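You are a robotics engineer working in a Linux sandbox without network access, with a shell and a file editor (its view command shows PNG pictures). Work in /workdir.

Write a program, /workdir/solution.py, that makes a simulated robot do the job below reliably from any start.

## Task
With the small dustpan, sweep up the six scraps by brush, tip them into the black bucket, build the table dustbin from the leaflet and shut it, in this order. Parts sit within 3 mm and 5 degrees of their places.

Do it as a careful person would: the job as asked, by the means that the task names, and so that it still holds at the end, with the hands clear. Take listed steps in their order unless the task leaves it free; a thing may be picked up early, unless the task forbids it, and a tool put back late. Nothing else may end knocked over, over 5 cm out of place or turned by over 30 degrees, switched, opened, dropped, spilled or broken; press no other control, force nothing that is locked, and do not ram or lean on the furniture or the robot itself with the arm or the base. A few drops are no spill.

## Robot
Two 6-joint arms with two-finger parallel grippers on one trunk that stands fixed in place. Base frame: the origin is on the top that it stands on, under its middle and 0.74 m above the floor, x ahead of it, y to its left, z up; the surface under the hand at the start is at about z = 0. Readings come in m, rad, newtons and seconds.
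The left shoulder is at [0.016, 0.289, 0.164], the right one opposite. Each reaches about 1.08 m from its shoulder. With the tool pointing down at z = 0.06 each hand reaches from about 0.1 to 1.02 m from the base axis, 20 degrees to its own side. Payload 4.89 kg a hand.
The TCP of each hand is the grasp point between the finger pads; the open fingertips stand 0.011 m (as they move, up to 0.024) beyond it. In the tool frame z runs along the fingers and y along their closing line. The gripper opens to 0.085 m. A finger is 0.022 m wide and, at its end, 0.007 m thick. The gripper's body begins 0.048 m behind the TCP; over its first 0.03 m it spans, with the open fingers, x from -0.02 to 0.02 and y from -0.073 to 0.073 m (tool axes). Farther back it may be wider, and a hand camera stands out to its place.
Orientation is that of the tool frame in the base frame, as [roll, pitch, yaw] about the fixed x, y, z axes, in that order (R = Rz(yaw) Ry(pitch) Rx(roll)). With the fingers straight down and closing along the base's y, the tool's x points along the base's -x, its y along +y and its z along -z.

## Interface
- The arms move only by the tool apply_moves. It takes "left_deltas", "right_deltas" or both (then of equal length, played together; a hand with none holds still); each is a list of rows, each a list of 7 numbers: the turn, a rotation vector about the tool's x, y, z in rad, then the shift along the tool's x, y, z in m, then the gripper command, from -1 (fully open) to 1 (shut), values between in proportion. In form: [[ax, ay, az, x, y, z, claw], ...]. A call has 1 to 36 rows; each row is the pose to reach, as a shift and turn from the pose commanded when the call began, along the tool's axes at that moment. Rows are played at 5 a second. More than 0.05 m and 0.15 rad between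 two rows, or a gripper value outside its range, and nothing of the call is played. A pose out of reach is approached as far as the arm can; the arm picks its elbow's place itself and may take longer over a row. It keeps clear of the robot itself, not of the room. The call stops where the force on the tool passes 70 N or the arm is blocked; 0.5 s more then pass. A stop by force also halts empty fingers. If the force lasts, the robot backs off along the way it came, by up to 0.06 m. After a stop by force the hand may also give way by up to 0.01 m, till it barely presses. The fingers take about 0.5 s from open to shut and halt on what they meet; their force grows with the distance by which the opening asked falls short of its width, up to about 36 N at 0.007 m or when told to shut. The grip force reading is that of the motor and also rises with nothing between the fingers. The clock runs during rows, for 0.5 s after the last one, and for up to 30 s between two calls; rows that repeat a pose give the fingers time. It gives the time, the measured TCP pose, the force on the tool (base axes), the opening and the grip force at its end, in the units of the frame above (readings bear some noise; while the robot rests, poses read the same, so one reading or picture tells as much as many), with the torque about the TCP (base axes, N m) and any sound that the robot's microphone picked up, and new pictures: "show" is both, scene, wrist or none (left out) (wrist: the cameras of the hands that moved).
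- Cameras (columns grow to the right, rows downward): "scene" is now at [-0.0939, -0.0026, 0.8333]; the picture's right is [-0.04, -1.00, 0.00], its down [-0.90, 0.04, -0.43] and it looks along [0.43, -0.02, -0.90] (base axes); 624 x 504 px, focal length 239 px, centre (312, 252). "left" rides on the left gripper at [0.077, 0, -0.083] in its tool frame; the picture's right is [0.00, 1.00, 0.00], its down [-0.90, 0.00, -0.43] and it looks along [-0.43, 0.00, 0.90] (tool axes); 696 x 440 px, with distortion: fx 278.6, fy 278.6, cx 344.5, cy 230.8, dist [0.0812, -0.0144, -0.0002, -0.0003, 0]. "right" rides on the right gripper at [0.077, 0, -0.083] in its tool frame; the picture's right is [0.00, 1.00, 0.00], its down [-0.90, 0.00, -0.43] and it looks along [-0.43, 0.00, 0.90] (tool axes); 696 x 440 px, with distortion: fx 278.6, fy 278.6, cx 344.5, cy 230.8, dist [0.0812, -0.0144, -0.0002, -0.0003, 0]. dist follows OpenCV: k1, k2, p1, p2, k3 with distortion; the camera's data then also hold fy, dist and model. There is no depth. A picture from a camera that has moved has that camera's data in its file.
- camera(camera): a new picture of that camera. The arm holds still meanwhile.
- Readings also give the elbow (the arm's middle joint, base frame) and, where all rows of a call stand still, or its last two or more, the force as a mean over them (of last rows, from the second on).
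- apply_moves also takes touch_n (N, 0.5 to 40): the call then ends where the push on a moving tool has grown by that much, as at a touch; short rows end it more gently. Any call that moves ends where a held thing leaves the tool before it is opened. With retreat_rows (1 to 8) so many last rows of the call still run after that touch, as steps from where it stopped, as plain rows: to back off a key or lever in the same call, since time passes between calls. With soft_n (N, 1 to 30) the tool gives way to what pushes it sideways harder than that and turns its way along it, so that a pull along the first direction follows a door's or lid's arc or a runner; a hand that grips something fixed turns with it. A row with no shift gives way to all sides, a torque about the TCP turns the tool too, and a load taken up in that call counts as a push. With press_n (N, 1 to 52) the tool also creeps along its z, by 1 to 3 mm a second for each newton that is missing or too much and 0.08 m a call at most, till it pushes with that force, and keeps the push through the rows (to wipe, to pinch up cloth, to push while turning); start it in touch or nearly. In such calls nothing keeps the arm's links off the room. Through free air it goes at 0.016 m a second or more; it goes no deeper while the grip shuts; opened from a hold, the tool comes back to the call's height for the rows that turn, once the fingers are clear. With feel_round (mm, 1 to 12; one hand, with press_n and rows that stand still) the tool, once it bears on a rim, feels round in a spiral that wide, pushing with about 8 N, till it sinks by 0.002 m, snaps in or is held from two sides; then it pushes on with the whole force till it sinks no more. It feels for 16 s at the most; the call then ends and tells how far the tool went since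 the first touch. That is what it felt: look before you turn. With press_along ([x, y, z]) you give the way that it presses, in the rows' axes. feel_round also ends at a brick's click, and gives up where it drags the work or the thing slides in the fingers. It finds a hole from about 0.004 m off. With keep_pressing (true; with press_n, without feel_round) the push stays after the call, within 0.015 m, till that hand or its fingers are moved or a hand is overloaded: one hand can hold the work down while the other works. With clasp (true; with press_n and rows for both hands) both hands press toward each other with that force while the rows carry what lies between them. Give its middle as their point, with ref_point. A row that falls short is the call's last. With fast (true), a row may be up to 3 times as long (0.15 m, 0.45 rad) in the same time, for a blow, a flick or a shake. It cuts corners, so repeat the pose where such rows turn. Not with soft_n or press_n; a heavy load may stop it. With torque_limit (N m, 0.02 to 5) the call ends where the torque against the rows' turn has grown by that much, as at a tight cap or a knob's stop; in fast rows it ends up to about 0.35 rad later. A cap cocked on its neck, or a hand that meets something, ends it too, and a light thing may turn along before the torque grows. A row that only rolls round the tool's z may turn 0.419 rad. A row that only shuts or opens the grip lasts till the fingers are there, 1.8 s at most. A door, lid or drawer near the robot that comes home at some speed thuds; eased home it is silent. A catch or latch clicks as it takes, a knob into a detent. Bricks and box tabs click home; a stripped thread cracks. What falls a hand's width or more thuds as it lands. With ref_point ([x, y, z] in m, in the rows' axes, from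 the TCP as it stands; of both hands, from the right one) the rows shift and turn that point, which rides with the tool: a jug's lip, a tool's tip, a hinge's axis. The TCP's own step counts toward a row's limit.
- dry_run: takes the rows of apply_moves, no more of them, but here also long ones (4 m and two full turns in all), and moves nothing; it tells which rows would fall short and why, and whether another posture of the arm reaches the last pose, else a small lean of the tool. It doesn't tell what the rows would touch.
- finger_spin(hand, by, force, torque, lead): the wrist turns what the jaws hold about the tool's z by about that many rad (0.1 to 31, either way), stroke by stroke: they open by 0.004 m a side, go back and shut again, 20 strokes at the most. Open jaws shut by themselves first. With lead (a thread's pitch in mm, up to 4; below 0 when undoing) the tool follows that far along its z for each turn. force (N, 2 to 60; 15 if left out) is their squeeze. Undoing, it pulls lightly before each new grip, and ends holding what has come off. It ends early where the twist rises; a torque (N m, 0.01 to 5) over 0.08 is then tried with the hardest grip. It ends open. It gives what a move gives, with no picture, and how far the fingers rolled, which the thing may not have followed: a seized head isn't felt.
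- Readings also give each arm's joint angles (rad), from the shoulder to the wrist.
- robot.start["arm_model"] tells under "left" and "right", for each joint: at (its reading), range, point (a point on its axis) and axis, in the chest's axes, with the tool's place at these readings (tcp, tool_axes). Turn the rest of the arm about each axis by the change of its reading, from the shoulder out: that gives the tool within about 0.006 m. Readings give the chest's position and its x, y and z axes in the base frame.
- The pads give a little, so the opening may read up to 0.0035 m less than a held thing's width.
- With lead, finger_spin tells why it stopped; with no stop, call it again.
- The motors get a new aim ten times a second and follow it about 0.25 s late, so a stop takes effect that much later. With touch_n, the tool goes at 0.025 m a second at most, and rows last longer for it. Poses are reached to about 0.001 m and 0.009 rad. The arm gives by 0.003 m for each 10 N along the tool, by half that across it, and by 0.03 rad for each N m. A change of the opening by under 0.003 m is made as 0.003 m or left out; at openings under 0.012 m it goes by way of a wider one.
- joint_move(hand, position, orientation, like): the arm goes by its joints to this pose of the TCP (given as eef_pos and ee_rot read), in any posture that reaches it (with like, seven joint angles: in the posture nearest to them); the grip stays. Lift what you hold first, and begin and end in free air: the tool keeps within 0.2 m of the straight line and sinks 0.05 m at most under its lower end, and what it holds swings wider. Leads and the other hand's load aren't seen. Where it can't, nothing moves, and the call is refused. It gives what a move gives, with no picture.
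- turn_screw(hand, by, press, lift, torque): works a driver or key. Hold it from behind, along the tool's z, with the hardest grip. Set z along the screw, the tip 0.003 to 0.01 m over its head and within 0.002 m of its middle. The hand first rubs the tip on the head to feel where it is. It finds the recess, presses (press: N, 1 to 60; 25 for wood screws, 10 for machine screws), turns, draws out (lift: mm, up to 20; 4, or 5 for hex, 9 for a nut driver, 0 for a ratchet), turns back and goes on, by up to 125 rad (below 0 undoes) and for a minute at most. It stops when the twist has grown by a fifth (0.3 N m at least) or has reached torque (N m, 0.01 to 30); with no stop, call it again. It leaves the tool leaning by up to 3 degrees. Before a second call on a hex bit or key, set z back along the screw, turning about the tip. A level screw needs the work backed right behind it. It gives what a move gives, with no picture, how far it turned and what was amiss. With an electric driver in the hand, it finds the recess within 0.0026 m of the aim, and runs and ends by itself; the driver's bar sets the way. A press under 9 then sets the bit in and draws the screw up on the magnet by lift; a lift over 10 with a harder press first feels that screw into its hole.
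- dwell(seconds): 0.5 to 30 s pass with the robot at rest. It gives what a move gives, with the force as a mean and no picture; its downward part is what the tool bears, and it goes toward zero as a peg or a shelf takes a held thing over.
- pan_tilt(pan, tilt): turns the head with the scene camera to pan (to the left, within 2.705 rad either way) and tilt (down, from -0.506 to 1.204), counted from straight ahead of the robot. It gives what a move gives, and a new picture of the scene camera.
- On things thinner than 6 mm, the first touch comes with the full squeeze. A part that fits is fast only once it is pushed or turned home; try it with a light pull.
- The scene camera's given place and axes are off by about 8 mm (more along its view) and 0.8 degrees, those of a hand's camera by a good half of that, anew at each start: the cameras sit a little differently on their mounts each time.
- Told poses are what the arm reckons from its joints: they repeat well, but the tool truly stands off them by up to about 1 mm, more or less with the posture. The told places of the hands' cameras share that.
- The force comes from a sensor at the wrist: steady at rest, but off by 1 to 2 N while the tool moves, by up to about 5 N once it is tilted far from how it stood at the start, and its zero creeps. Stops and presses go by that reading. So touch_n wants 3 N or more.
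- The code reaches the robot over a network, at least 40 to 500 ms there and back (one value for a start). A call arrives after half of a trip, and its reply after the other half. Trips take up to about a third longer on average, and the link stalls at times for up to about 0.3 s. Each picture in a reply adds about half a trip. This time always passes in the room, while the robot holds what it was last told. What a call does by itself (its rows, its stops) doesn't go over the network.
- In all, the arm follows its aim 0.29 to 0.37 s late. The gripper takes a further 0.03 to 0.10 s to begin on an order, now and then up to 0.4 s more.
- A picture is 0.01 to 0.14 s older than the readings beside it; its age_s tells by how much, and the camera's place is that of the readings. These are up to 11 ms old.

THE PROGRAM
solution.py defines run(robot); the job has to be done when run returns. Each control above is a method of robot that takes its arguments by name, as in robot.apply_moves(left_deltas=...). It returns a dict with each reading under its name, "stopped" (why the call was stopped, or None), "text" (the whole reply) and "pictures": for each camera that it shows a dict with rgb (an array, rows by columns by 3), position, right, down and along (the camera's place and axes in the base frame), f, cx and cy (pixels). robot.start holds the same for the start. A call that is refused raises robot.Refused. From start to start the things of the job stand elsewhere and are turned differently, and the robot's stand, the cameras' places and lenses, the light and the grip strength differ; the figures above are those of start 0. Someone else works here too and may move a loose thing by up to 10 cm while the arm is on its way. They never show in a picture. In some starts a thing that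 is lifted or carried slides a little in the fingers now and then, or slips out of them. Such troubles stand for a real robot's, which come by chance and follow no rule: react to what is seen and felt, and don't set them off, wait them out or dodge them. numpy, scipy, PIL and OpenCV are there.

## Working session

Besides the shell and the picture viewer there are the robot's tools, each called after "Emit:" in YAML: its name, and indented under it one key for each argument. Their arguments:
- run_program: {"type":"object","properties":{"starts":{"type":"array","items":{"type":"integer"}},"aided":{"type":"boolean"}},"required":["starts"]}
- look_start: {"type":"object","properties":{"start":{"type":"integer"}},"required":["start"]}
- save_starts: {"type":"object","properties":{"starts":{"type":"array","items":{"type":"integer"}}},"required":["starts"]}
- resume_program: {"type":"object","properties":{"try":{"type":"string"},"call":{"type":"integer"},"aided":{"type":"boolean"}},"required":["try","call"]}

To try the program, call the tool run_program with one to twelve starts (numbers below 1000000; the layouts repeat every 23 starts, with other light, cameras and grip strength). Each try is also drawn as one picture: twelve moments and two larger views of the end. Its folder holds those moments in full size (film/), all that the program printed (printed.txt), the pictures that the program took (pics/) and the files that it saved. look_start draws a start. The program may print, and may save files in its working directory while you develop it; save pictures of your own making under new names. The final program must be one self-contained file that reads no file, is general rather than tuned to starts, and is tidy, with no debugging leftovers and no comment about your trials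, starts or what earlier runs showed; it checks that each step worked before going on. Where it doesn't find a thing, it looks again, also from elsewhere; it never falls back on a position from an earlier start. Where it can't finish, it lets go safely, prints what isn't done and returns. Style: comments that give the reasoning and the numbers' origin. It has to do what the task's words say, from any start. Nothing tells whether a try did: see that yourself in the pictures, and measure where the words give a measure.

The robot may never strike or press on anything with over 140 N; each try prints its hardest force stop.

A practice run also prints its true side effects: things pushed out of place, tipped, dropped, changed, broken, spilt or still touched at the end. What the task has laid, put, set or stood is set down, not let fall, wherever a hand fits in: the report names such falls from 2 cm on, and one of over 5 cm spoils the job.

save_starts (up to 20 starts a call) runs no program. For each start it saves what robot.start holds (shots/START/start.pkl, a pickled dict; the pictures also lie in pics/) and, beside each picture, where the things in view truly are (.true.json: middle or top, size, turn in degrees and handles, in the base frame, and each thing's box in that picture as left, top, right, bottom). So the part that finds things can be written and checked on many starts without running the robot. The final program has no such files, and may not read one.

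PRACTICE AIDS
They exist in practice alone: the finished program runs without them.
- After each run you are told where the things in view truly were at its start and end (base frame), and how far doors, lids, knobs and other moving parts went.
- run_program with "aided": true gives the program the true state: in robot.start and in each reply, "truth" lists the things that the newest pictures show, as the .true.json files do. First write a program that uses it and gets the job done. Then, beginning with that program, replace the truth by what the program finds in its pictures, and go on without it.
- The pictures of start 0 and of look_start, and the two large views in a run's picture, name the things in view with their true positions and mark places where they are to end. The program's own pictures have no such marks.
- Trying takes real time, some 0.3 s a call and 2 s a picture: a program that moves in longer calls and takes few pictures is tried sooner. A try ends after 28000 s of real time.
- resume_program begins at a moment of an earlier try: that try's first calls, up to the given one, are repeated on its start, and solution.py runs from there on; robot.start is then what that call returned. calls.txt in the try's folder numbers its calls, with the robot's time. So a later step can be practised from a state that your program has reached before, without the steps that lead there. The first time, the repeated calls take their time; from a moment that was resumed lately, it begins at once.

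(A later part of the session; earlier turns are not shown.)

```bash
cd /workdir; cat src/50_sight.py src/30_rig.py; cat dev/sl4.py
```

```text
# ---------------------------------------------------------------------------------------
# Things and pictures.
# ---------------------------------------------------------------------------------------

class Thing:
    """A shape at a pose. Riders are the things that move with it."""

    def __init__(self, name, shape, pose=None):
        self.name, self.shape, self.pose = name, shape, pose
        self.riders = []
        self.loose = name in KINDS      # it lies about and may be moved, by the robot or by someone else

    def group(self):
        return [self] + [thing for rider in self.riders for thing in rider.group()]

    def move(self, motion):
        for thing in self.group():
            thing.pose = motion @ thing.pose

    def put(self, pose):
        if self.pose is None:
            self.pose = np.eye(4)
        self.move(pose @ inverse(self.pose))

    def middle(self):
        return apply(self.pose, self.shape.middle)

    def lowest(self):
        return apply(self.pose, self.shape.skin)[:, 2].min()

    def twin(self, pose=None):
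        """A copy without riders, which stays where it is put."""
        return Thing(self.name, self.shape, (self.pose if pose is None else pose).copy())

    def points(self):
        """Points about 10 mm apart all over the thing and its riders."""
        points = np.concatenate([apply(thing.pose, thing.shape.skin) for thing in self.group()])
        own = apply(inverse(self.pose), points)
        return points[np.unique(np.rint(own / 0.008), axis=0, return_index=True)[1]]

    def distance(self, points):
        return self.shape.distance(apply(inverse(self.pose), points))

    def room(self, points):
        """How far points lie, seen from above, from the box round the thing."""
        corners = apply(self.pose, self.shape.skin)[:, :2] @ turn(z=yaw_of(self.pose))[:2, :2]
        middle, half = (corners.max(0) + corners.min(0)) / 2, np.ptp(corners, axis=0) / 2
        return outside(*np.moveaxis(np.abs(points[..., :2] @ turn(z=yaw_of(self.pose))[:2, :2] - middle) - half, -1, 0))


def distance_to(things, points, within):
    """Distance of points (..., xyz) from the nearest thing, exact up to the given distance."""
    flat_points = points.reshape(-1, 3)
    least = np.full(len(flat_points), within, "f4")
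    for thing in things:
        local = (flat_points - thing.pose[:3, 3]) @ thing.pose[:3, :3]
        near = np.flatnonzero(((local > thing.shape.low - within) & (local < thing.shape.high + within)).all(1))
        if len(near):
            least[near] = np.minimum(least[near], thing.shape.distance(local[near]))
    return least.reshape(points.shape[:-1])


def hidden(points, eye, things):
    """Which of the points the things hide from an eye; found by stepping along the rays."""
    length = norm(eye - points)
    rays = (eye - points) / length[:, None]
    result = np.zeros(len(points), bool)
    for thing in things:
        along = dot(thing.middle() - points, rays)
        chord = np.sqrt(np.maximum(thing.shape.radius ** 2 - dot(thing.middle() - points, thing.middle() - points) + along ** 2, 0))
        at, end = np.maximum(along - chord, 1.2 * MM), np.minimum(along + chord, length)
        start, way = apply(inverse(thing.pose), points), rays @ thing.pose[:3, :3]
        for count in range(30):
            live = np.flatnonzero((at < end) & ~result)
            if not len(live):
                break
            gap = thing.shape.distance(start[live] + at[live, None] * way[live])
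            result[live] = gap < -0.05 * MM
            at[live] += np.maximum(gap, min(0.6 + 0.3 * count, 2.5) * MM)
    return result


def shaded(points, eye, balls):
    """Which of the points the balls (x, y, z, radius) hide from an eye."""
    length, centres = norm(points - eye)[:, None], balls[:, :3] - eye
    along = (points - eye) @ centres.T / length
    return ((dot(centres, centres) - along ** 2 < balls[:, 3] ** 2) & (along > 0) & (along < length)).any(1)


class View:
    """A picture with its camera (x right, y down, z along), the fingers in front of it and the
    balls (x, y, z, radius) round the rest of the robot."""

    def __init__(self, picture, camera, fingers, body):
        self.rgb, self.camera, self.fingers, self.body = picture["rgb"], camera, [fingers], body
        self.lens = np.array([[picture["f"], 0, picture["cx"]], [0, picture.get("fy", picture["f"]), picture["cy"]], [0, 0, 1]])
        self.bend = np.array(picture.get("dist", [0.0] * 5), float)

    def tones(self):
        """Brightness and two colour axes as logarithms, so that shade changes only the first."""
        red, green, blue = cv2.split(np.log(cv2.GaussianBlur(self.rgb.astype("f4"), (0, 0), 0.7) + 12))
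        return cv2.merge([(red + 2 * green + blue) / 4, red - green, (red + green) / 2 - blue])

    def free(self):
        """The pixels that the fingers leave free, with 8 px to spare."""
        coarse = np.stack(np.meshgrid(*(np.arange(2, size, 4) for size in self.rgb.shape[1::-1])), -1)
        far = apply(self.camera, 0.25 * self.rays(coarse))
        covered = hidden(far, self.camera[:3, 3], self.fingers).reshape(coarse.shape[:2]).astype("u1")
        return 1 - cv2.resize(cv2.dilate(covered, np.ones((5, 5))), self.rgb.shape[1::-1])

    def bare(self):
        """The free pixels that show no other part of the robot either."""
        coarse = np.stack(np.meshgrid(*(np.arange(2, size, 4) for size in self.rgb.shape[1::-1])), -1)
        covered = shaded(apply(self.camera, self.rays(coarse)), self.camera[:3, 3], self.body + (0, 0, 0, 0.012))
        return self.free * (1 - cv2.resize(covered.reshape(coarse.shape[:2]).astype("u1"), self.rgb.shape[1::-1]))

    def table_tint(self):
        """Most of what lies before the robot at table height is bare table."""
        pixels = self.pixels(np.mgrid[0:0.6:0.01, -0.62:0.62:0.01, 0:1].T.reshape(-1, 3))
        columns, rows = pixels[self.inside(pixels)].astype(int).T
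        return np.median(self.tones[rows, columns, 1:][self.bare[rows, columns] > 0], 0)

    def pixels(self, points):
        """Where points show; those behind the camera get a place far outside the picture."""
        x, y, z = np.moveaxis((points - self.camera[:3, 3]) @ self.camera[:3, :3], -1, 0)
        x, y = x / np.maximum(z, 1e-4), y / np.maximum(z, 1e-4)
        k1, k2, p1, p2 = self.bend[:4]
        r2 = np.minimum(x * x + y * y, 3)
        gain = 1 + k1 * r2 + k2 * r2 * r2
        bent = np.stack([x * gain + 2 * p1 * x * y + p2 * (r2 + 2 * x * x), y * gain + p1 * (r2 + 2 * y * y) + 2 * p2 * x * y], -1)
        return np.where(z[..., None] > 0.01, bent * np.diag(self.lens)[:2] + self.lens[:2, 2], -1e4)

    def inside(self, pixels, border=4):
        return ((pixels > border) & (pixels < np.array(self.rgb.shape[1::-1]) - 1 - border)).all(-1)

    def rays(self, pixels):
        """Unit directions, in the camera's frame, through these pixels."""
        plane = cv2.undistortPoints(np.asarray(pixels, float).reshape(-1, 1, 2), self.lens, self.bend)[:, 0]
        rays = np.column_stack([plane, np.ones(len(plane))])
        return rays / norm(rays)[:, None]

    def edges(self, group, others):
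        """The points and directions of the group's edges that this view can see."""
        eye, points, tangents = self.camera[:3, 3], [], []
        for thing in group:
            point, normal = apply(thing.pose, thing.shape.points), thing.shape.normals @ thing.pose[:3, :3].T
            tangent = thing.shape.tangents @ thing.pose[:3, :3].T
            across = np.cross(tangent, eye - point)
            # A rounded corner makes an edge only where the ray grazes it (its lines are 8 degrees apart).
            keep = np.abs(dot(normal, eye - point)) < math.sin(4 * DEG) * norm(across)
            keep &= self.inside(self.pixels(point)) & (norm(across) > 0.25 * norm(eye - point))
            points.append(point[keep])
            tangents.append(tangent[keep])
        points, tangents = np.concatenate(points), np.concatenate(tangents)
        seen = ~hidden(points, eye, group + [thing for thing in others if thing not in group] + self.fingers)
        seen &= ~shaded(points, eye, self.body)
        return points[seen], tangents[seen]


def sample(image, pixels, order=cv2.INTER_LINEAR):
    return cv2.remap(image, pixels.astype("f4"), None, order, borderMode=cv2.BORDER_REPLICATE)


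PROFILE_STEP = 0.5    # pixels between the samples across an edge
FAINT_EDGE = 0.025    # the change of tone a pixel that counts half: some four times the grain


def edge_profiles(view, points, tangents, frame, reach):
    """For each edge point: the picture's edges across it, as weighted peaks, and how many
    pixels the point goes across its edge with each of the frame's six motions."""
    pixels = view.pixels(points)
    along = view.pixels(points + 1e-4 * tangents) - pixels
    along /= norm(along)[:, None] + 1e-12
    across = along[:, ::-1] * [1, -1]
    slope = np.stack([dot(view.pixels(points + 1e-4 * axis) - pixels, across) / 1e-4 for axis in frame[:3, :3].T], 1)
    levers = np.hstack([slope, np.cross(apply(inverse(frame), points), slope)])
    offsets = np.arange(-reach - 2, reach + 3) * PROFILE_STEP
    spots = pixels[:, None] + offsets[:, None] * across[:, None]
    tones = sum(sample(view.tones, spots + side * along[:, None], cv2.INTER_CUBIC) for side in (-1.2, 0, 1.2)) / 3
    change = norm(tones[:, 2:] - tones[:, :-2])
    before, here, after = change[:, :-2], change[:, 1:-1], change[:, 2:]
    weights = np.where((here > before) & (here >= after), here ** 2 / (here ** 2 + FAINT_EDGE ** 2), 0)
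    places = offsets[2:-2] + PROFILE_STEP * np.clip((after - before) / (2 * (2 * here - before - after) + 1e-9), -0.5, 0.5)
    return weights, places, levers


def best_motion(weights, places, levers, doubt, search):
    """The motion, in units of doubt, that lays the most edge points on edges of the picture:
    first by drawing many and narrowing down on the best, then by least squares."""
    levers, reach, rows = levers * doubt, weights.shape[1] // 2, np.arange(len(weights))
    motion, scatter = np.zeros(6), np.eye(6)
    for _ in range(6 if search else 0):
        blur = np.clip(0.3 * np.sqrt(np.mean(dot(levers @ scatter, levers @ scatter))), 0.6, 3.0)
        bell = -0.5 * (np.arange(-int(4 * blur), int(4 * blur) + 1)[None] * PROFILE_STEP / blur) ** 2
        worth = np.exp(ndimage.grey_dilation(np.log(weights + 1e-3), structure=bell, mode="nearest"))
        worth -= worth.mean(1, keepdims=True)
        worth[:, [0, -1]] = 0
        drawn = motion + RANDOM.standard_normal((400, 6)) @ scatter.T
        drawn[0] = motion
        some = rows[::1 + len(rows) // 500]
        column = np.clip(np.rint(drawn @ levers[some].T / PROFILE_STEP).astype(int) + reach, 0, 2 * reach)
        order = np.argsort(0.003 * dot(drawn, drawn) - worth[some, column].mean(1))
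        motion, elite = drawn[order[0]], drawn[order[:30]] - drawn[order[0]]
        scatter = np.linalg.cholesky(elite.T @ elite / len(elite) + 1e-6 * np.eye(6))
    for blur in (1.0, 0.8, 0.7, 0.6, 0.6):
        misses = places - (levers @ motion)[:, None]
        support = weights * np.exp(-0.5 * (misses / blur) ** 2)
        nearest = support.argmax(1)
        weight, miss = support[rows, nearest], misses[rows, nearest]
        # Neighbouring points err alike, so that ten of them count as one reading good to 0.5 px.
        normal = 0.4 * levers.T @ (weight[:, None] * levers) + np.eye(6)
        motion = motion + np.linalg.solve(normal, 0.4 * levers.T @ (weight * miss) - motion)
    return motion * doubt, weight


def fit(thing, views, others, doubt, frame=None, rounds=3):
    """Moves a thing, with its riders, to where its edges lie on those of the pictures. The doubt
    tells how far off it may be along and about the frame's axes (upright at its middle, if
    none is given). Returns the share of its visible edges that were met, and their count."""
    frame = shift(*thing.middle()) if frame is None else frame
    doubt, share, count = np.array(doubt, float), 0.0, 0
    for number in range(rounds):
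        seen = [(view, *view.edges(thing.group(), others)) for view in views]
        seen = [entry for entry in seen if len(entry[1]) > 5]
        if not seen:
            return 0.0, 0
        nearest = min(norm(view.camera[:3, 3] - points).min() for view, points, _ in seen)
        swing_px = 280 / nearest * (doubt[:3].max() + thing.shape.radius * doubt[3:].max())
        reach = int(np.clip(2 * swing_px, 4, 40) / PROFILE_STEP)
        found = [edge_profiles(view, points, tangents, frame, reach) for view, points, tangents in seen]
        motion, weight = best_motion(*(np.concatenate(part) for part in zip(*found)), doubt, search=number < 2)
        thing.move(frame @ nudge(motion) @ inverse(frame))
        frame = frame @ nudge(motion)
        doubt, share, count = doubt * 0.4, weight.mean(), len(weight)
    return share, count


# ---------------------------------------------------------------------------------------
# Driving the robot.
# ---------------------------------------------------------------------------------------

class Rig:
    """Moves the hands to poses in the base frame. Rows count from the pose commanded last,
    which is not told; the measured pose stands in for it, so that errors do not add up."""

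    def __init__(self, robot):
        self.robot, self.reading = robot, robot.start
        self.claw = {hand: -1.0 for hand in HANDS}
        self.load = {hand: None for hand in HANDS}      # the thing that a hand holds
        self.hold = {hand: None for hand in HANDS}      # its pose in the tool frame
        self.heard = ""

    def pose(self, hand):
        pose = shift(*self.reading[hand + "_eef_pos"])
        pose[:3, :3] = Rotation.from_euler("xyz", self.reading[hand + "_ee_rot"]).as_matrix()
        return pose

    def gap(self, hand):
        return min(max(self.reading[hand + "_finger_gap"], 0.0), FULL_GAP)

    def rows(self, hand, steps):
        return np.column_stack([rotvec(steps), steps[:, :3, 3], np.full(len(steps), self.claw[hand])])

    def refused(self, hand, path):
        """The first pose of a path at which the robot would stop, to keep clear of itself; or None."""
        poses = path[np.unique(np.linspace(0, len(path) - 1, 36).round().astype(int))]
        rows = self.rows(hand, inverse(self.pose(hand)) @ poses)
        # A dry run takes turns as they are written, so they must count on beyond half a turn.
        for before, row in itertools.pairwise(rows):
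            if norm(row[:3] - before[:3]) > math.pi:
                row[:3] *= 1 - 2 * math.pi / norm(row[:3])
        try:
            found = re.search(r"row (\d+): the arm would meet", self.robot.dry_run(**{hand + "_deltas": rows.tolist()})["text"])
        except self.robot.Refused:      # too long a path to be judged
            return None
        return poses[int(found[1]) - 1] if found else None

    def send(self, steps, **options):
        """One call, with the steps that each hand is to make. Returns why it stopped, or None."""
        options.update({hand + "_deltas": self.rows(hand, poses).tolist() for hand, poses in steps.items()})
        try:
            self.reading = self.robot.apply_moves(**options)
        except self.robot.Refused as refusal:
            raise Trouble(f"a move was refused: {refusal}") from refusal
        self.heard += " " + (self.reading.get("heard") or "")
        for hand, thing in self.load.items():
            if thing:
                thing.put(self.pose(hand) @ self.hold[hand])
        return self.reading["stopped"]

    def play(self, hand, poses, **options):
        """Plays one row a pose. Returns whether that ended at a touch which was felt for."""
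        start = self.pose(hand)
        for first in range(0, len(poses), 36):
            rows = np.array(poses[first:first + 36])
            stopped = self.send({hand: inverse(start) @ rows}, **options)
            if stopped and "as much as was asked" in stopped:
                return True
            if stopped:
                raise Trouble(f"the {hand} hand {stopped}")
            # Poses are reached to 0.009 rad, which skews the far end of a long call by some mm.
            distance, angle = apart(self.pose(hand), rows[-1])
            if distance > 0.012 or angle > 0.05:
                raise Trouble(f"the {hand} hand fell {distance:.3f} m and {angle:.2f} rad short")
            start = rows[-1]
        return False

    def follow(self, hand, path, pace=1.0):
        """Runs along a path at this share of the top speed (a row may be 0.05 m and 0.15 rad),
        with a soft start and stop. The last pose is repeated, since the arm lags by 0.37 s."""
        path = np.concatenate([self.pose(hand)[None], path])
        steps = inverse(path[:-1]) @ path[1:]
        cost = np.maximum(norm(steps[:, :3, 3]) / 0.047, norm(rotvec(steps)) / 0.14) / pace
        clock = np.concatenate([[0], np.cumsum(cost + 1e-9)])
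        count = math.ceil(clock[-1]) + (2 if clock[-1] > 1.5 else 0)
        speed = np.minimum(1, np.minimum(np.arange(1, count + 1), np.arange(count, 0, -1)) / 2.5)
        rows = []
        for at in np.cumsum(speed) / speed.sum() * clock[-1]:
            i = min(np.searchsorted(clock, at, side="right") - 1, len(steps) - 1)
            part = (at - clock[i]) / (clock[i + 1] - clock[i])
            rows.append(path[i] @ nudge(part * np.concatenate([steps[i, :3, 3], rotvec(steps[i])])))
        self.play(hand, rows + rows[-1:])

    def glide(self, hand, goal, pace=0.4):
        self.follow(hand, line(self.pose(hand), goal), pace)

    def feel(self, hand, goal, step=0.004, force=4.0):
        """Goes straight toward a pose and tells whether it touched something on the way. A stop
        comes 0.25 s late, so the last 5 mm, where a touch is likeliest, go in rows of 1 mm."""
        start = self.pose(hand)
        way = goal[:3, 3] - start[:3, 3]
        near = shift(*-way * min(0.005 / (norm(way) + 1e-9), 1)) @ goal
        return self.play(hand, np.concatenate([line(start, near, step), line(near, goal, MM)]), touch_n=force)

    def grip(self, hand, gap):
        """Asks for this opening, 0 being the hardest grip, and returns the one reached."""
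        claw = float(np.clip(1 - 2 * gap / FULL_GAP, -1, 1))
        if claw != self.claw[hand]:
            self.claw[hand] = claw
            self.send({hand: np.tile(np.eye(4), (3, 1, 1))})
        return self.gap(hand)


from lk import *
import collections,os
GRIP=(0.001,0.0005,0.0002,0.02,0.02,0.005); STILL=(0.0003,0.0005,0.0003,0.02,0.02,0.005)
def trace(t,v,O):
    p,tg=v.edges(t.group(),O); w,pl,lev=edge_profiles(v,p,tg,np.eye(4),8)
    sup=w*np.exp(-0.5*(pl/1.5)**2); i=sup.argmax(1); r=np.arange(len(p)); keep=sup[r,i]>0.4
    p=p+lev[:,:3]*(pl[r,i]/dot(lev[:,:3],lev[:,:3]))[:,None]
    return apply(inverse(t.pose),p[keep]),tg[keep]@t.pose[:3,:3]
def tfit(t,v,tr,doubt,frame):
    doubt=np.array(doubt)
    for n in range(3):
        m,w=best_motion(*edge_profiles(v,apply(t.pose,tr[0]),tr[1]@t.pose[:3,:3].T,frame,50 if n==0 else 20),doubt,n<2)
        t.move(frame@nudge(m)@inverse(frame)); frame=frame@nudge(m); doubt=doubt*0.4
    return w.mean(),len(w)
E=collections.defaultdict(list); S=[]
for s in sys.argv[1:]:
    LK=looks(s); first=True
    for k in sorted(LK):
        d=LK[k]
        if d['load'] is None: first=True; continue
        v,T=view_of(d); t=T[d['load']]; tm=true_mid(d,t); tool=d['fingers']; O=[x for x in T if x.name!='table']
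        if not tm: continue
        c=apply(inverse(tool),np.array(tm['centre'])); pads=tool@shift(z=tip_reach(d['gap'])-0.006)
        g=-tool[2,:3]
        if first:
            sh,n=fit(t,[v],O,GRIP,pads); ref=inverse(tool)@t.pose; g0=g; first=False; tr=trace(t,v,O)
            mid=apply(inverse(t.pose),np.array(tm['centre'])); continue
        down=g+g0; frame=pads@turn(y=math.atan2(down[0],down[2]))
        F=[]
        for dz,doubt in ((0,STILL),(0.003,(0.0005+0.0005*norm(g-g0),0.0005,0.002,0.04,0.03,0.02))):
            t.put(shift(*dz*frame[:3,2])@tool@ref); F.append((*tfit(t,v,tr,doubt,frame),inverse(tool)@t.pose))
        a,b=F; err=[(apply(f[2],mid)-c)*1000 for f in F]
        gain=b[0]-a[0]; slid=bool(gain>float(os.environ.get('G',0.06)))
        e=err[slid]; E[t.name].append(e); S.append(F[slid][0])
        if slid or norm(e)>2.2 : print(s[-2:],t.name,k,f'{a[0]:.2f}/{a[1]} {b[0]:.2f} gain {gain:.2f}','SLID' if slid else '    ','still',err[0].round(1),'slid',err[1].round(1))
        if slid: ref=b[2]; g0=g
for n,e in E.items(): print(n,len(e),np.sqrt(np.mean(np.square(e),0)).round(1),np.abs(e).max(0).round(1))
print(np.percentile(S,[0,2,10,50]))
```

```bash
cd /workdir; cat src/41_parts.py src/56_grasps.py; sed -n 95,215p src/54_search.py
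```

```text
# The parts, measured in close pictures. Each has its origin in the middle of its foot.
POCKET = 38.25      # from the plinth's middle to that of a roll's pocket, in mm
PLINTH = Shape([Prism(130, 110, 0, 12, corner=22), Prism(120, 100, 12, 22, corner=17, wall=4, taper=-1),
                Prism(112, 80, 12, 20.5, role="recess"), Prism(30, 30, 12, 20.5, corner=15, role="recess"),
                Prism(49, 80, 12, 20.5, role="plain")]
               + [prism for side in (-1, 1) for prism in (
                   Prism(27.5, 62, 12, 20.5, x=side * POCKET, role="recess"),
                   Prism(112, 9, 12, 20.5, y=side * 35.5, role="plain"), Prism(4, 80, 12, 20.5, x=side * 54, role="plain"))])
LYING = shift(z=0.0127) @ turn(x=math.pi / 2)
ROLL = Shape([Prism(25.6, 25.6, -half, half, corner=12.8, frame=LYING) for half in (30, 12.1)], step=0.002)     # with its band
POD = Shape([Prism(28, 28, 0.5, 23.4, corner=14, taper=0.5)], step=0.002)
SHELL = Shape([Prism(130, 110, 0, 138, corner=22, wall=3), Prism(137, 117, 124, 128, corner=25, wall=4),
               Prism(126, 106, 30, 34, corner=20, wall=12)], step=0.006)
BUCKET = Shape([Prism(118, 98, 0, 114, corner=17, wall=3, taper=5), Prism(106, 86, 0, 3, corner=10, role="plain"),
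                Prism(104, 84, 0, 3, corner=9, role="recess")], step=0.006)
HOOP = Shape([Prism(128.5, 108.5, 0, 12, corner=22, wall=4.2)])
# The collar's hinge is on its +y side. The tenons are named after the clips that go on them,
# as the leaflet's view from the front has them; a clip's +x points away from the bin.
TENONS = {"hook": flat(-0.084, 0, math.pi), "comb": flat(0.084, 0, 0), "label": flat(0, -0.076, -math.pi / 2)}
COLLAR = Shape([Prism(138, 118, 0, 26, corner=25, wall=3), Prism(134, 114, 26, 30, corner=23, wall=13, taper=-2)]
               + [Prism(26, 35, 2, 5, x=-4, frame=frame) for frame in TENONS.values()]
               + [Prism(3.5, 16, 5, 20.5, taper=-1, frame=frame) for frame in TENONS.values()]
               + [Prism(12, 8, 30, 36, x=x, y=54, role="plain") for x in (-36, 36)])
HINGE = shift(0, 0.054, 0.032)
LID_OPEN = 95.5 * DEG
LID = Shape([Prism(124, 101, -2, 1, y=-52.5, corner=18), Prism(36, 18, -2, 1, y=-112)], step=0.006)
CLIP = [Prism(14, 30, 0, 22), Prism(8.5, 20, -1, 0, frame=turn(x=math.pi), role="recess")]     # with its slot
COMB = Shape(CLIP + [Prism(15, 2.8, 13.5, 21.5, x=14.5, y=y) for y in np.linspace(-13.5, 13.5, 6)], step=0.002)
HOOK = Shape(CLIP + [Prism(17, 5, 13.5, 17, x=15.5, y=y) for y in (-11, 11)]
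             + [Prism(4, 5, 17, 24, x=22, y=y) for y in (-11, 11)], step=0.002)
LABEL = Shape(CLIP + [Prism(2.6, 42, 2, 22, x=8.3)], [[(-7, -15, 16.5), (-7, 15, 16.5)]], step=0.002)
# The dustpan's origin is the middle of its lip, and its handle points along +y.
SLOPE = shift(0, 0.055, 0.034) @ turn(x=math.atan2(28, 52))
PAN = Shape([Prism(110, 81, 0, 3, y=60.5, role="plain"), Prism(110, 3, 0, 40, y=99.5, role="plain"),
             Prism(110, 20, -0.5, 0, y=10.5, frame=turn(x=0.14), role="plain"), Prism(17.5, 68, 25.5, 38, y=135, corner=2)]
            + [prism for x in (-53.5, 53.5) for prism in (
                Prism(3, 46, 0, 35, x=x, y=78, role="plain"), Prism(3, 27, 0, 20, x=x, y=42, role="plain"),
                Prism(3, 57, -6, 0, x=x, y=-28.5, frame=SLOPE, role="plain"))],
            mirrored([(0, 0, 0), (55, 0, 0), (55, 101, 0), (0, 101, 0)])
            + mirrored([(55, 3, 6), (55, 55, 34), (55, 101, 40), (0, 101, 40)])
            + mirrored([(52, 3, 6), (52, 55, 34), (52, 98, 40), (0, 98, 40)])
            + mirrored([(0, 20, 3), (52, 20, 3), (52, 98, 3), (0, 98, 3)])
            + mirrored([(55, 101, 0), (55, 101, 40)]))
BRUSH = Shape([Prism(84, 33.5, 31, 51.5, corner=4), Prism(77, 28, 0, 31, taper=1)], step=0.003)
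SCRAP = Shape([Prism(22, 22, 0, 13, corner=11)])
# The table has walls 20 mm behind its far and left edges.
TABLE = Shape([Prism(800, 1300, -20, 0, role="recess"), Prism(200, 1600, 0, 1000, x=515, role="plain"),
               Prism(1200, 200, 0, 1000, y=765, role="plain")], step=0.012)
# The leaflet stands like a tent, with its printed side toward -x.
LEAFLET = Shape([Prism(20, 420, -280, 0, x=side * -10, frame=shift(z=0.265) @ turn(y=-side * 0.345), role="plain")
                 for side in (-1, 1)] + [Prism(204, 440, -3, -2, role="plain")],
                [[(-96, -210, 0), (-96, 210, 0), (0, 210, 265), (0, -210, 265), (-96, -210, 0)]], step=0.008)


def gripper_shape(gap):
    """What the hand's own camera sees of the fingers: the pads and the links behind them."""
    tip, face = tip_reach(gap) / MM, gap / 2 / MM
    return Shape([Prism(wide, deep, tip - back, tip - front, y=side * (face + off + deep / 2), role="plain")
                  for side in (-1, 1) for wide, deep, back, front, off in
                  ((23, 8.5, 39, -0.5, -0.3), (18, 12, 45, 4, 4), (30, 22, 70, 30, 3), (42, 50, 100, 42, 6))])


# ---------------------------------------------------------------------------------------
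# Grasps.
# ---------------------------------------------------------------------------------------

# The tool's pose in the thing's frame, the width between the pads, the opening with which the
# hand comes, and a cost: 0 for a grasp as good as can be, about 1 for a poor one.
Grasp = collections.namedtuple("Grasp", "pose width opening cost")
LEANS = np.array([0, -15, 15, -30, 30, -45, 45]) * DEG


def pinches(place, heading, width, depths, leans=LEANS, cost=0.0, slant=0.0):
    """Grasps from above at a place (mm), closing along the y of a frame turned by the heading.
    The fingertips go beyond the place by one of the depths (mm, the best first), and the hand
    leans about its closing line. Slant is the lean of the pinched wall itself."""
    frame = shift(*np.array(place) * MM) @ turn(z=heading) @ turn(x=slant) @ DOWN
    return [Grasp(frame @ turn(y=lean) @ turn(z=flip) @ shift(z=depth * MM - tip_reach(width * MM)), width * MM,
                  (width + 2 * play) * MM, cost + 0.15 * rank + 0.3 * (play < 5))
            for rank, depth in enumerate(depths) for lean in leans for flip in (0, math.pi) for play in (6, 3.5)]


def wall_pinches(wide, deep, top, width, depths, offsets=(0,), **more):
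    """Pinches of each wall of a tube, whose walls' middles lie wide and deep apart. The thing's
    weight twists a pinch that is off the middle of a wall."""
    return [grasp for quarter in range(4) for offset in offsets
            for grasp in pinches(apply(turn(z=quarter * math.pi / 2), (offset, (deep, wide)[quarter % 2] / 2, top)),
                                 quarter * math.pi / 2, width, depths, cost=abs(offset) / 150 + 0.1 * (quarter % 2), **more)]


def all_round(middle, width, frame=np.eye(4), cost=0.0, depths=(7, 2, -3), offsets=(0, -4, 4)):
    """Pinches across the y of a frame, from every side: for small things, which may lie anyhow."""
    return [grasp._replace(pose=shift(*np.array(middle) * MM) @ frame @ turn(y=angle) @ grasp.pose)
            for angle in np.arange(0, 360, 15) * DEG for offset in offsets
            for grasp in pinches((offset, 0, 0), 0, width, depths, leans=(0,), cost=cost + abs(offset) / 30)]


def fitting(grasps, *things):
    """The grasps in which the hand, open or shut, presses into the things with nothing but its pads' faces."""
    poses = np.array([grasp.pose for grasp in grasps])
    fine = np.ones(len(grasps), bool)
    for gaps, spare in (([grasp.opening for grasp in grasps], 1.5 * MM), ([grasp.width for grasp in grasps], -0.8 * MM)):
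        for back in (0, 0.012, 0.03) if spare > 0 else (0,):
            room = distance_to(things, carried(poses @ shift(z=-back), hand_balls(gaps)), 0.05) - HAND[:, 5]
            fine &= room.min(1) > spare
    return list(itertools.compress(grasps, fine))


@functools.cache
def grasps_of(name):
    """The widths are those that the fingers read on the parts."""
    across_x, across_z = turn(z=math.pi / 2), turn(x=math.pi / 2)
    thing = Thing(name, KINDS[name].shape, np.eye(4))
    if name == "collar":      # by a wall and the ledge above it, beside the tenons
        return fitting(wall_pinches(123, 103, 30, 15, (20, 15), (0, -24, 24, -30, 30)), thing, open_lid())
    if name in TENONS:
        # On the bin a finger has no room behind the label, whose plate is wider than its body.
        by_plate = all_round((7, 0, 12), 42, depths=(7, 3), offsets=(0,)) if name == "label" else []
        thickness = 16.6 if name == "label" else 14
        return fitting(by_plate + all_round((0, 0, 11), 30) + all_round((thickness / 2 - 7, 0, 11), thickness, across_x, 0.4)
                       + all_round((0, 0, 11), 22, across_z, 0.2), thing)
    return fitting({
        # Between its pockets the plinth has a block, which is over its middle.
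        "plinth": lambda: pinches((0, 0, 20.5), math.pi / 2, 49, (6.5, 4.5), LEANS[:5]),
        # In its pocket a roll stands out by little more than half, so it is best held by its ends.
        "roll": lambda: (all_round((0, 0, 12.5), 60, depths=(1, -2), offsets=(0,))
                         + all_round((0, 0, 12.5), 25, across_x, 0.5, depths=(5,), offsets=(0,))),
        "pod": lambda: [grasp for heading in np.arange(0, 180, 20) * DEG
                        for grasp in all_round((0, 0, 14), 28, turn(z=heading), depths=(2,), offsets=(0,))],
        # The shell's pinch takes in its flange; in the shell the bucket stands out by only 10 mm.
        "shell": lambda: wall_pinches(130.5, 110.5, 138, 6.5, (25,)),
        "bucket": lambda: wall_pinches(115, 95, 114, 3, (18, 8, 6), slant=-math.atan2(5, 114)),
        # The hoop droops out of a pinch that takes in less than two thirds of its height.
        "hoop": lambda: wall_pinches(124.3, 104.3, 12, 4.2, (8,), (0, -20, 20), leans=LEANS[:5]),
        # Where the pan's handle is out of reach, a wall will do; the fingers stay above the scraps.
        "pan": lambda: ([grasp for y in (120, 135) for grasp in pinches((0, y, 32), math.pi / 2, 17.5, (12,), cost=(y - 120) / 100)]
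                        + [grasp for x in (-53.5, 53.5) for grasp in pinches((x, 76, 35), math.pi / 2, 3, (13,), cost=1.5)]),
        "brush": lambda: pinches((0, 0, 42), 0, 33.5, (10, 6)),
    }[name](), thing)


def open_lid():
    return Thing("lid", LID, HINGE @ turn(x=-LID_OPEN))


            grain = np.abs(mean(tones[..., :1] - mean(tones[..., :1], valid, 0.004), valid, 0.001))[..., 0]
            score = mean(np.minimum(stain / 0.12 + grain / 0.3, 1)[..., None], valid, 0.002)[..., 0]
            scores.append(np.where(valid, score, np.nan))
        count = np.isfinite(scores).sum(0)
        median = np.take_along_axis(np.sort(scores, 0), np.maximum(count - 1, 0)[None] // 2, 0)[0]
        return np.nan_to_num(median)

    def footprints(self, things, spare):
        """The cells that lie under these things, or less than "spare" from that."""
        covered = np.zeros(self.grid.shape[:2], "u1")
        for thing in things:
            for outline in thing.shape.footprints:
                cells = (apply(thing.pose, outline) - self.grid[0, 0])[:, 1::-1] / self.cell
                cv2.fillConvexPoly(covered, cv2.convexHull(np.rint(cells).astype("i4")), 1)
        return ndimage.distance_transform_edt(covered == 0) * self.cell <= spare if covered.any() else covered > 0

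    def litter(self, table, things, least):
        """Where scraps lie on the table, the clearest first, down to the least clearness given."""
        where = (np.abs(apply(inverse(table.pose), self.grid)[..., :2]) < (0.38, 0.63)).all(-1) & (self.grid[..., 0] > 0.01)
        where &= ~self.footprints([thing for thing in things if thing.lowest() < 0.02], 0.003)
        where &= from_feet(self.grid) > 0.02      # the shade round them
        # A scrap is some 18 mm across: this blur leaves it at about 0.8, and a stray edge at 0.3.
        score = ndimage.gaussian_filter(self.oddness(things, 0.006, where), 0.004 / self.cell)
        return [self.grid[cell].astype(float) for cell in peaks(score, 0.008 / self.cell) if score[cell] > least]


GREY = np.array([-0.07, -0.2])      # the tint of a grey thing, counted from that of the table


def peaks(score, spacing):
    """The cells that are highest within this many cells, the highest first."""
    cells = np.argwhere((score == ndimage.maximum_filter(score, 2 * int(spacing) + 1)) & (score > 0))
    return sorted(map(tuple, cells), key=lambda cell: -score[cell])


def resting(shape, attitude):
    """The pose in which a shape lies on the table in this attitude, with its middle over the origin."""
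    lowest = apply(attitude, shape.skin)[:, 2].min() if tilt_of(attitude) > 0 else 0
    return shift(*-apply(attitude, shape.middle)[:2], -lowest) @ attitude


def clip_attitudes(shape):
    """A clip can lie on either side, or on any long face of the hull round its profile."""
    corners = cv2.convexHull(np.concatenate([shape.skin, shape.points])[:, ::2].astype("f4") / MM)[:, 0]
    corners = cv2.approxPolyDP(corners, 1.0, True)[:, 0]
    faces = [b - a for a, b in zip(corners, np.roll(corners, -1, 0)) if norm(b - a) > 9]
    return [turn(y=math.atan2(z, x)) for x, z in faces] + [turn(x=side * math.pi / 2) for side in (-1, 1)]


class Kind:
    """How to find a kind of thing: its attitudes on the table, the turn about its z after which
    it looks the same, and for the small ones the tint, counted from that of the table."""

    def __init__(self, shape, period, attitudes=(np.eye(4),), tint=None):
        self.shape, self.period, self.tint = shape, period * DEG, tint
        self.rests = [resting(shape, attitude) for attitude in attitudes]


# In the order in which they are looked for: the plainest first, which then claim their places.
KINDS = {"shell": Kind(SHELL, 180), "bucket": Kind(BUCKET, 180), "hoop": Kind(HOOP, 180), "plinth": Kind(PLINTH, 180),
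         "collar": Kind(COLLAR, 360), "pan": Kind(PAN, 360), "brush": Kind(BRUSH, 180),
         "roll": Kind(ROLL, 180, tint=(-0.45, -0.11)), "pod": Kind(POD, 5, tint=(0.09, 0.64)),
         "comb": Kind(COMB, 360, clip_attitudes(COMB), (0.43, 0.72)),
         "hook": Kind(HOOK, 360, clip_attitudes(HOOK), (-0.53, -0.77)),
         "label": Kind(LABEL, 360, clip_attitudes(LABEL), (0.8, 0.4))}


def best_views(views, point, count=6):
    """The nearest views that show a point."""
    showing = [view for view in views if view.inside(view.pixels(point), 15)
               and view.free[tuple(view.pixels(point).astype(int)[::-1])]]
    return sorted(showing, key=lambda view: norm(view.camera[:3, 3] - point))[:count]


def locate(thing, chart, others):
    """Puts a thing where it suits the chart's views best. Returns the share of its edges met there."""
    # The half-built bin is known by the last of its large parts.
    mark = [part for part in thing.group() if part is thing or part.name in ("shell", "collar")][-1]
    kind, seat, candidates, before = KINDS[mark.name], inverse(thing.pose) @ mark.pose, [], thing.pose.copy()

    def vacant(point):
        return all(norm(other.middle()[:2] - point[:2]) > min(0.4 * other.shape.radius, 0.035) for other in others)

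    if kind.tint:
        for spot in [spot for spot in chart.spots(kind.tint, 8) if vacant(spot)][:1]:
            views = best_views(chart.views, spot + 0.01 * UP, 4)
            for rest, yaw in itertools.product(kind.rests, np.arange(0, kind.period - 1e-6, 30 * DEG)):
                thing.put(flat(*spot[:2], yaw) @ rest)
                share, _ = fit(thing, views, others, (0.005, 0.005, 0, 0, 0, 0.18), rounds=1)
                candidates.append((share, thing.pose.copy()))
    else:
        # A shape that is nearly the same after half a turn is tried both ways.
        for yaws in np.arange(0, kind.period - 1e-6, 5 * DEG).reshape(-1, 36):
            places = chart.places(kind.shape, kind.rests[0] @ seat, yaws, 10)
            candidates += [(score, pose @ inverse(seat)) for score, pose in places if vacant(apply(pose, kind.shape.middle))][:4]
    fits = []
    for _, pose in sorted(candidates, key=lambda place: -place[0])[:12]:
        thing.put(pose)
        share, _ = fit(thing, best_views(chart.views, thing.middle()), others, (0.004, 0.004, 0, 0, 0, 0.1))
        fits.append((share, thing.pose.copy()))
    if not fits:
        return 0.0
    share, pose = max(fits, key=lambda entry: entry[0])
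    if kind.period == math.pi:
        pose = min((pose @ turn(z=flip) for flip in FLIPS), key=lambda flipped: apart(flipped, before)[1])
    # It may lean on something; that is believed only if it suits the pictures clearly better.
    thing.put(pose)
    leaning, _ = fit(thing, best_views(chart.views, thing.middle()), others, (0.004, 0.004, 0.003, 0.06, 0.06, 0.05), rounds=4)
    if leaning < share + 0.08 or tilt_of(thing.pose @ inverse(pose)) < 3 * DEG:
        thing.put(pose)
        leaning = share
    return leaning


def same_place(name, a, b, distance, angle):
    """Whether two poses of a kind of thing are alike, its symmetry allowed for."""
    middle, period, between = KINDS[name].shape.middle, KINDS[name].period, inverse(a) @ b
    return (norm(apply(a, middle) - apply(b, middle)) < distance
            and max(tilt_of(between), abs(wrap(yaw_of(between), period))) < angle)
```

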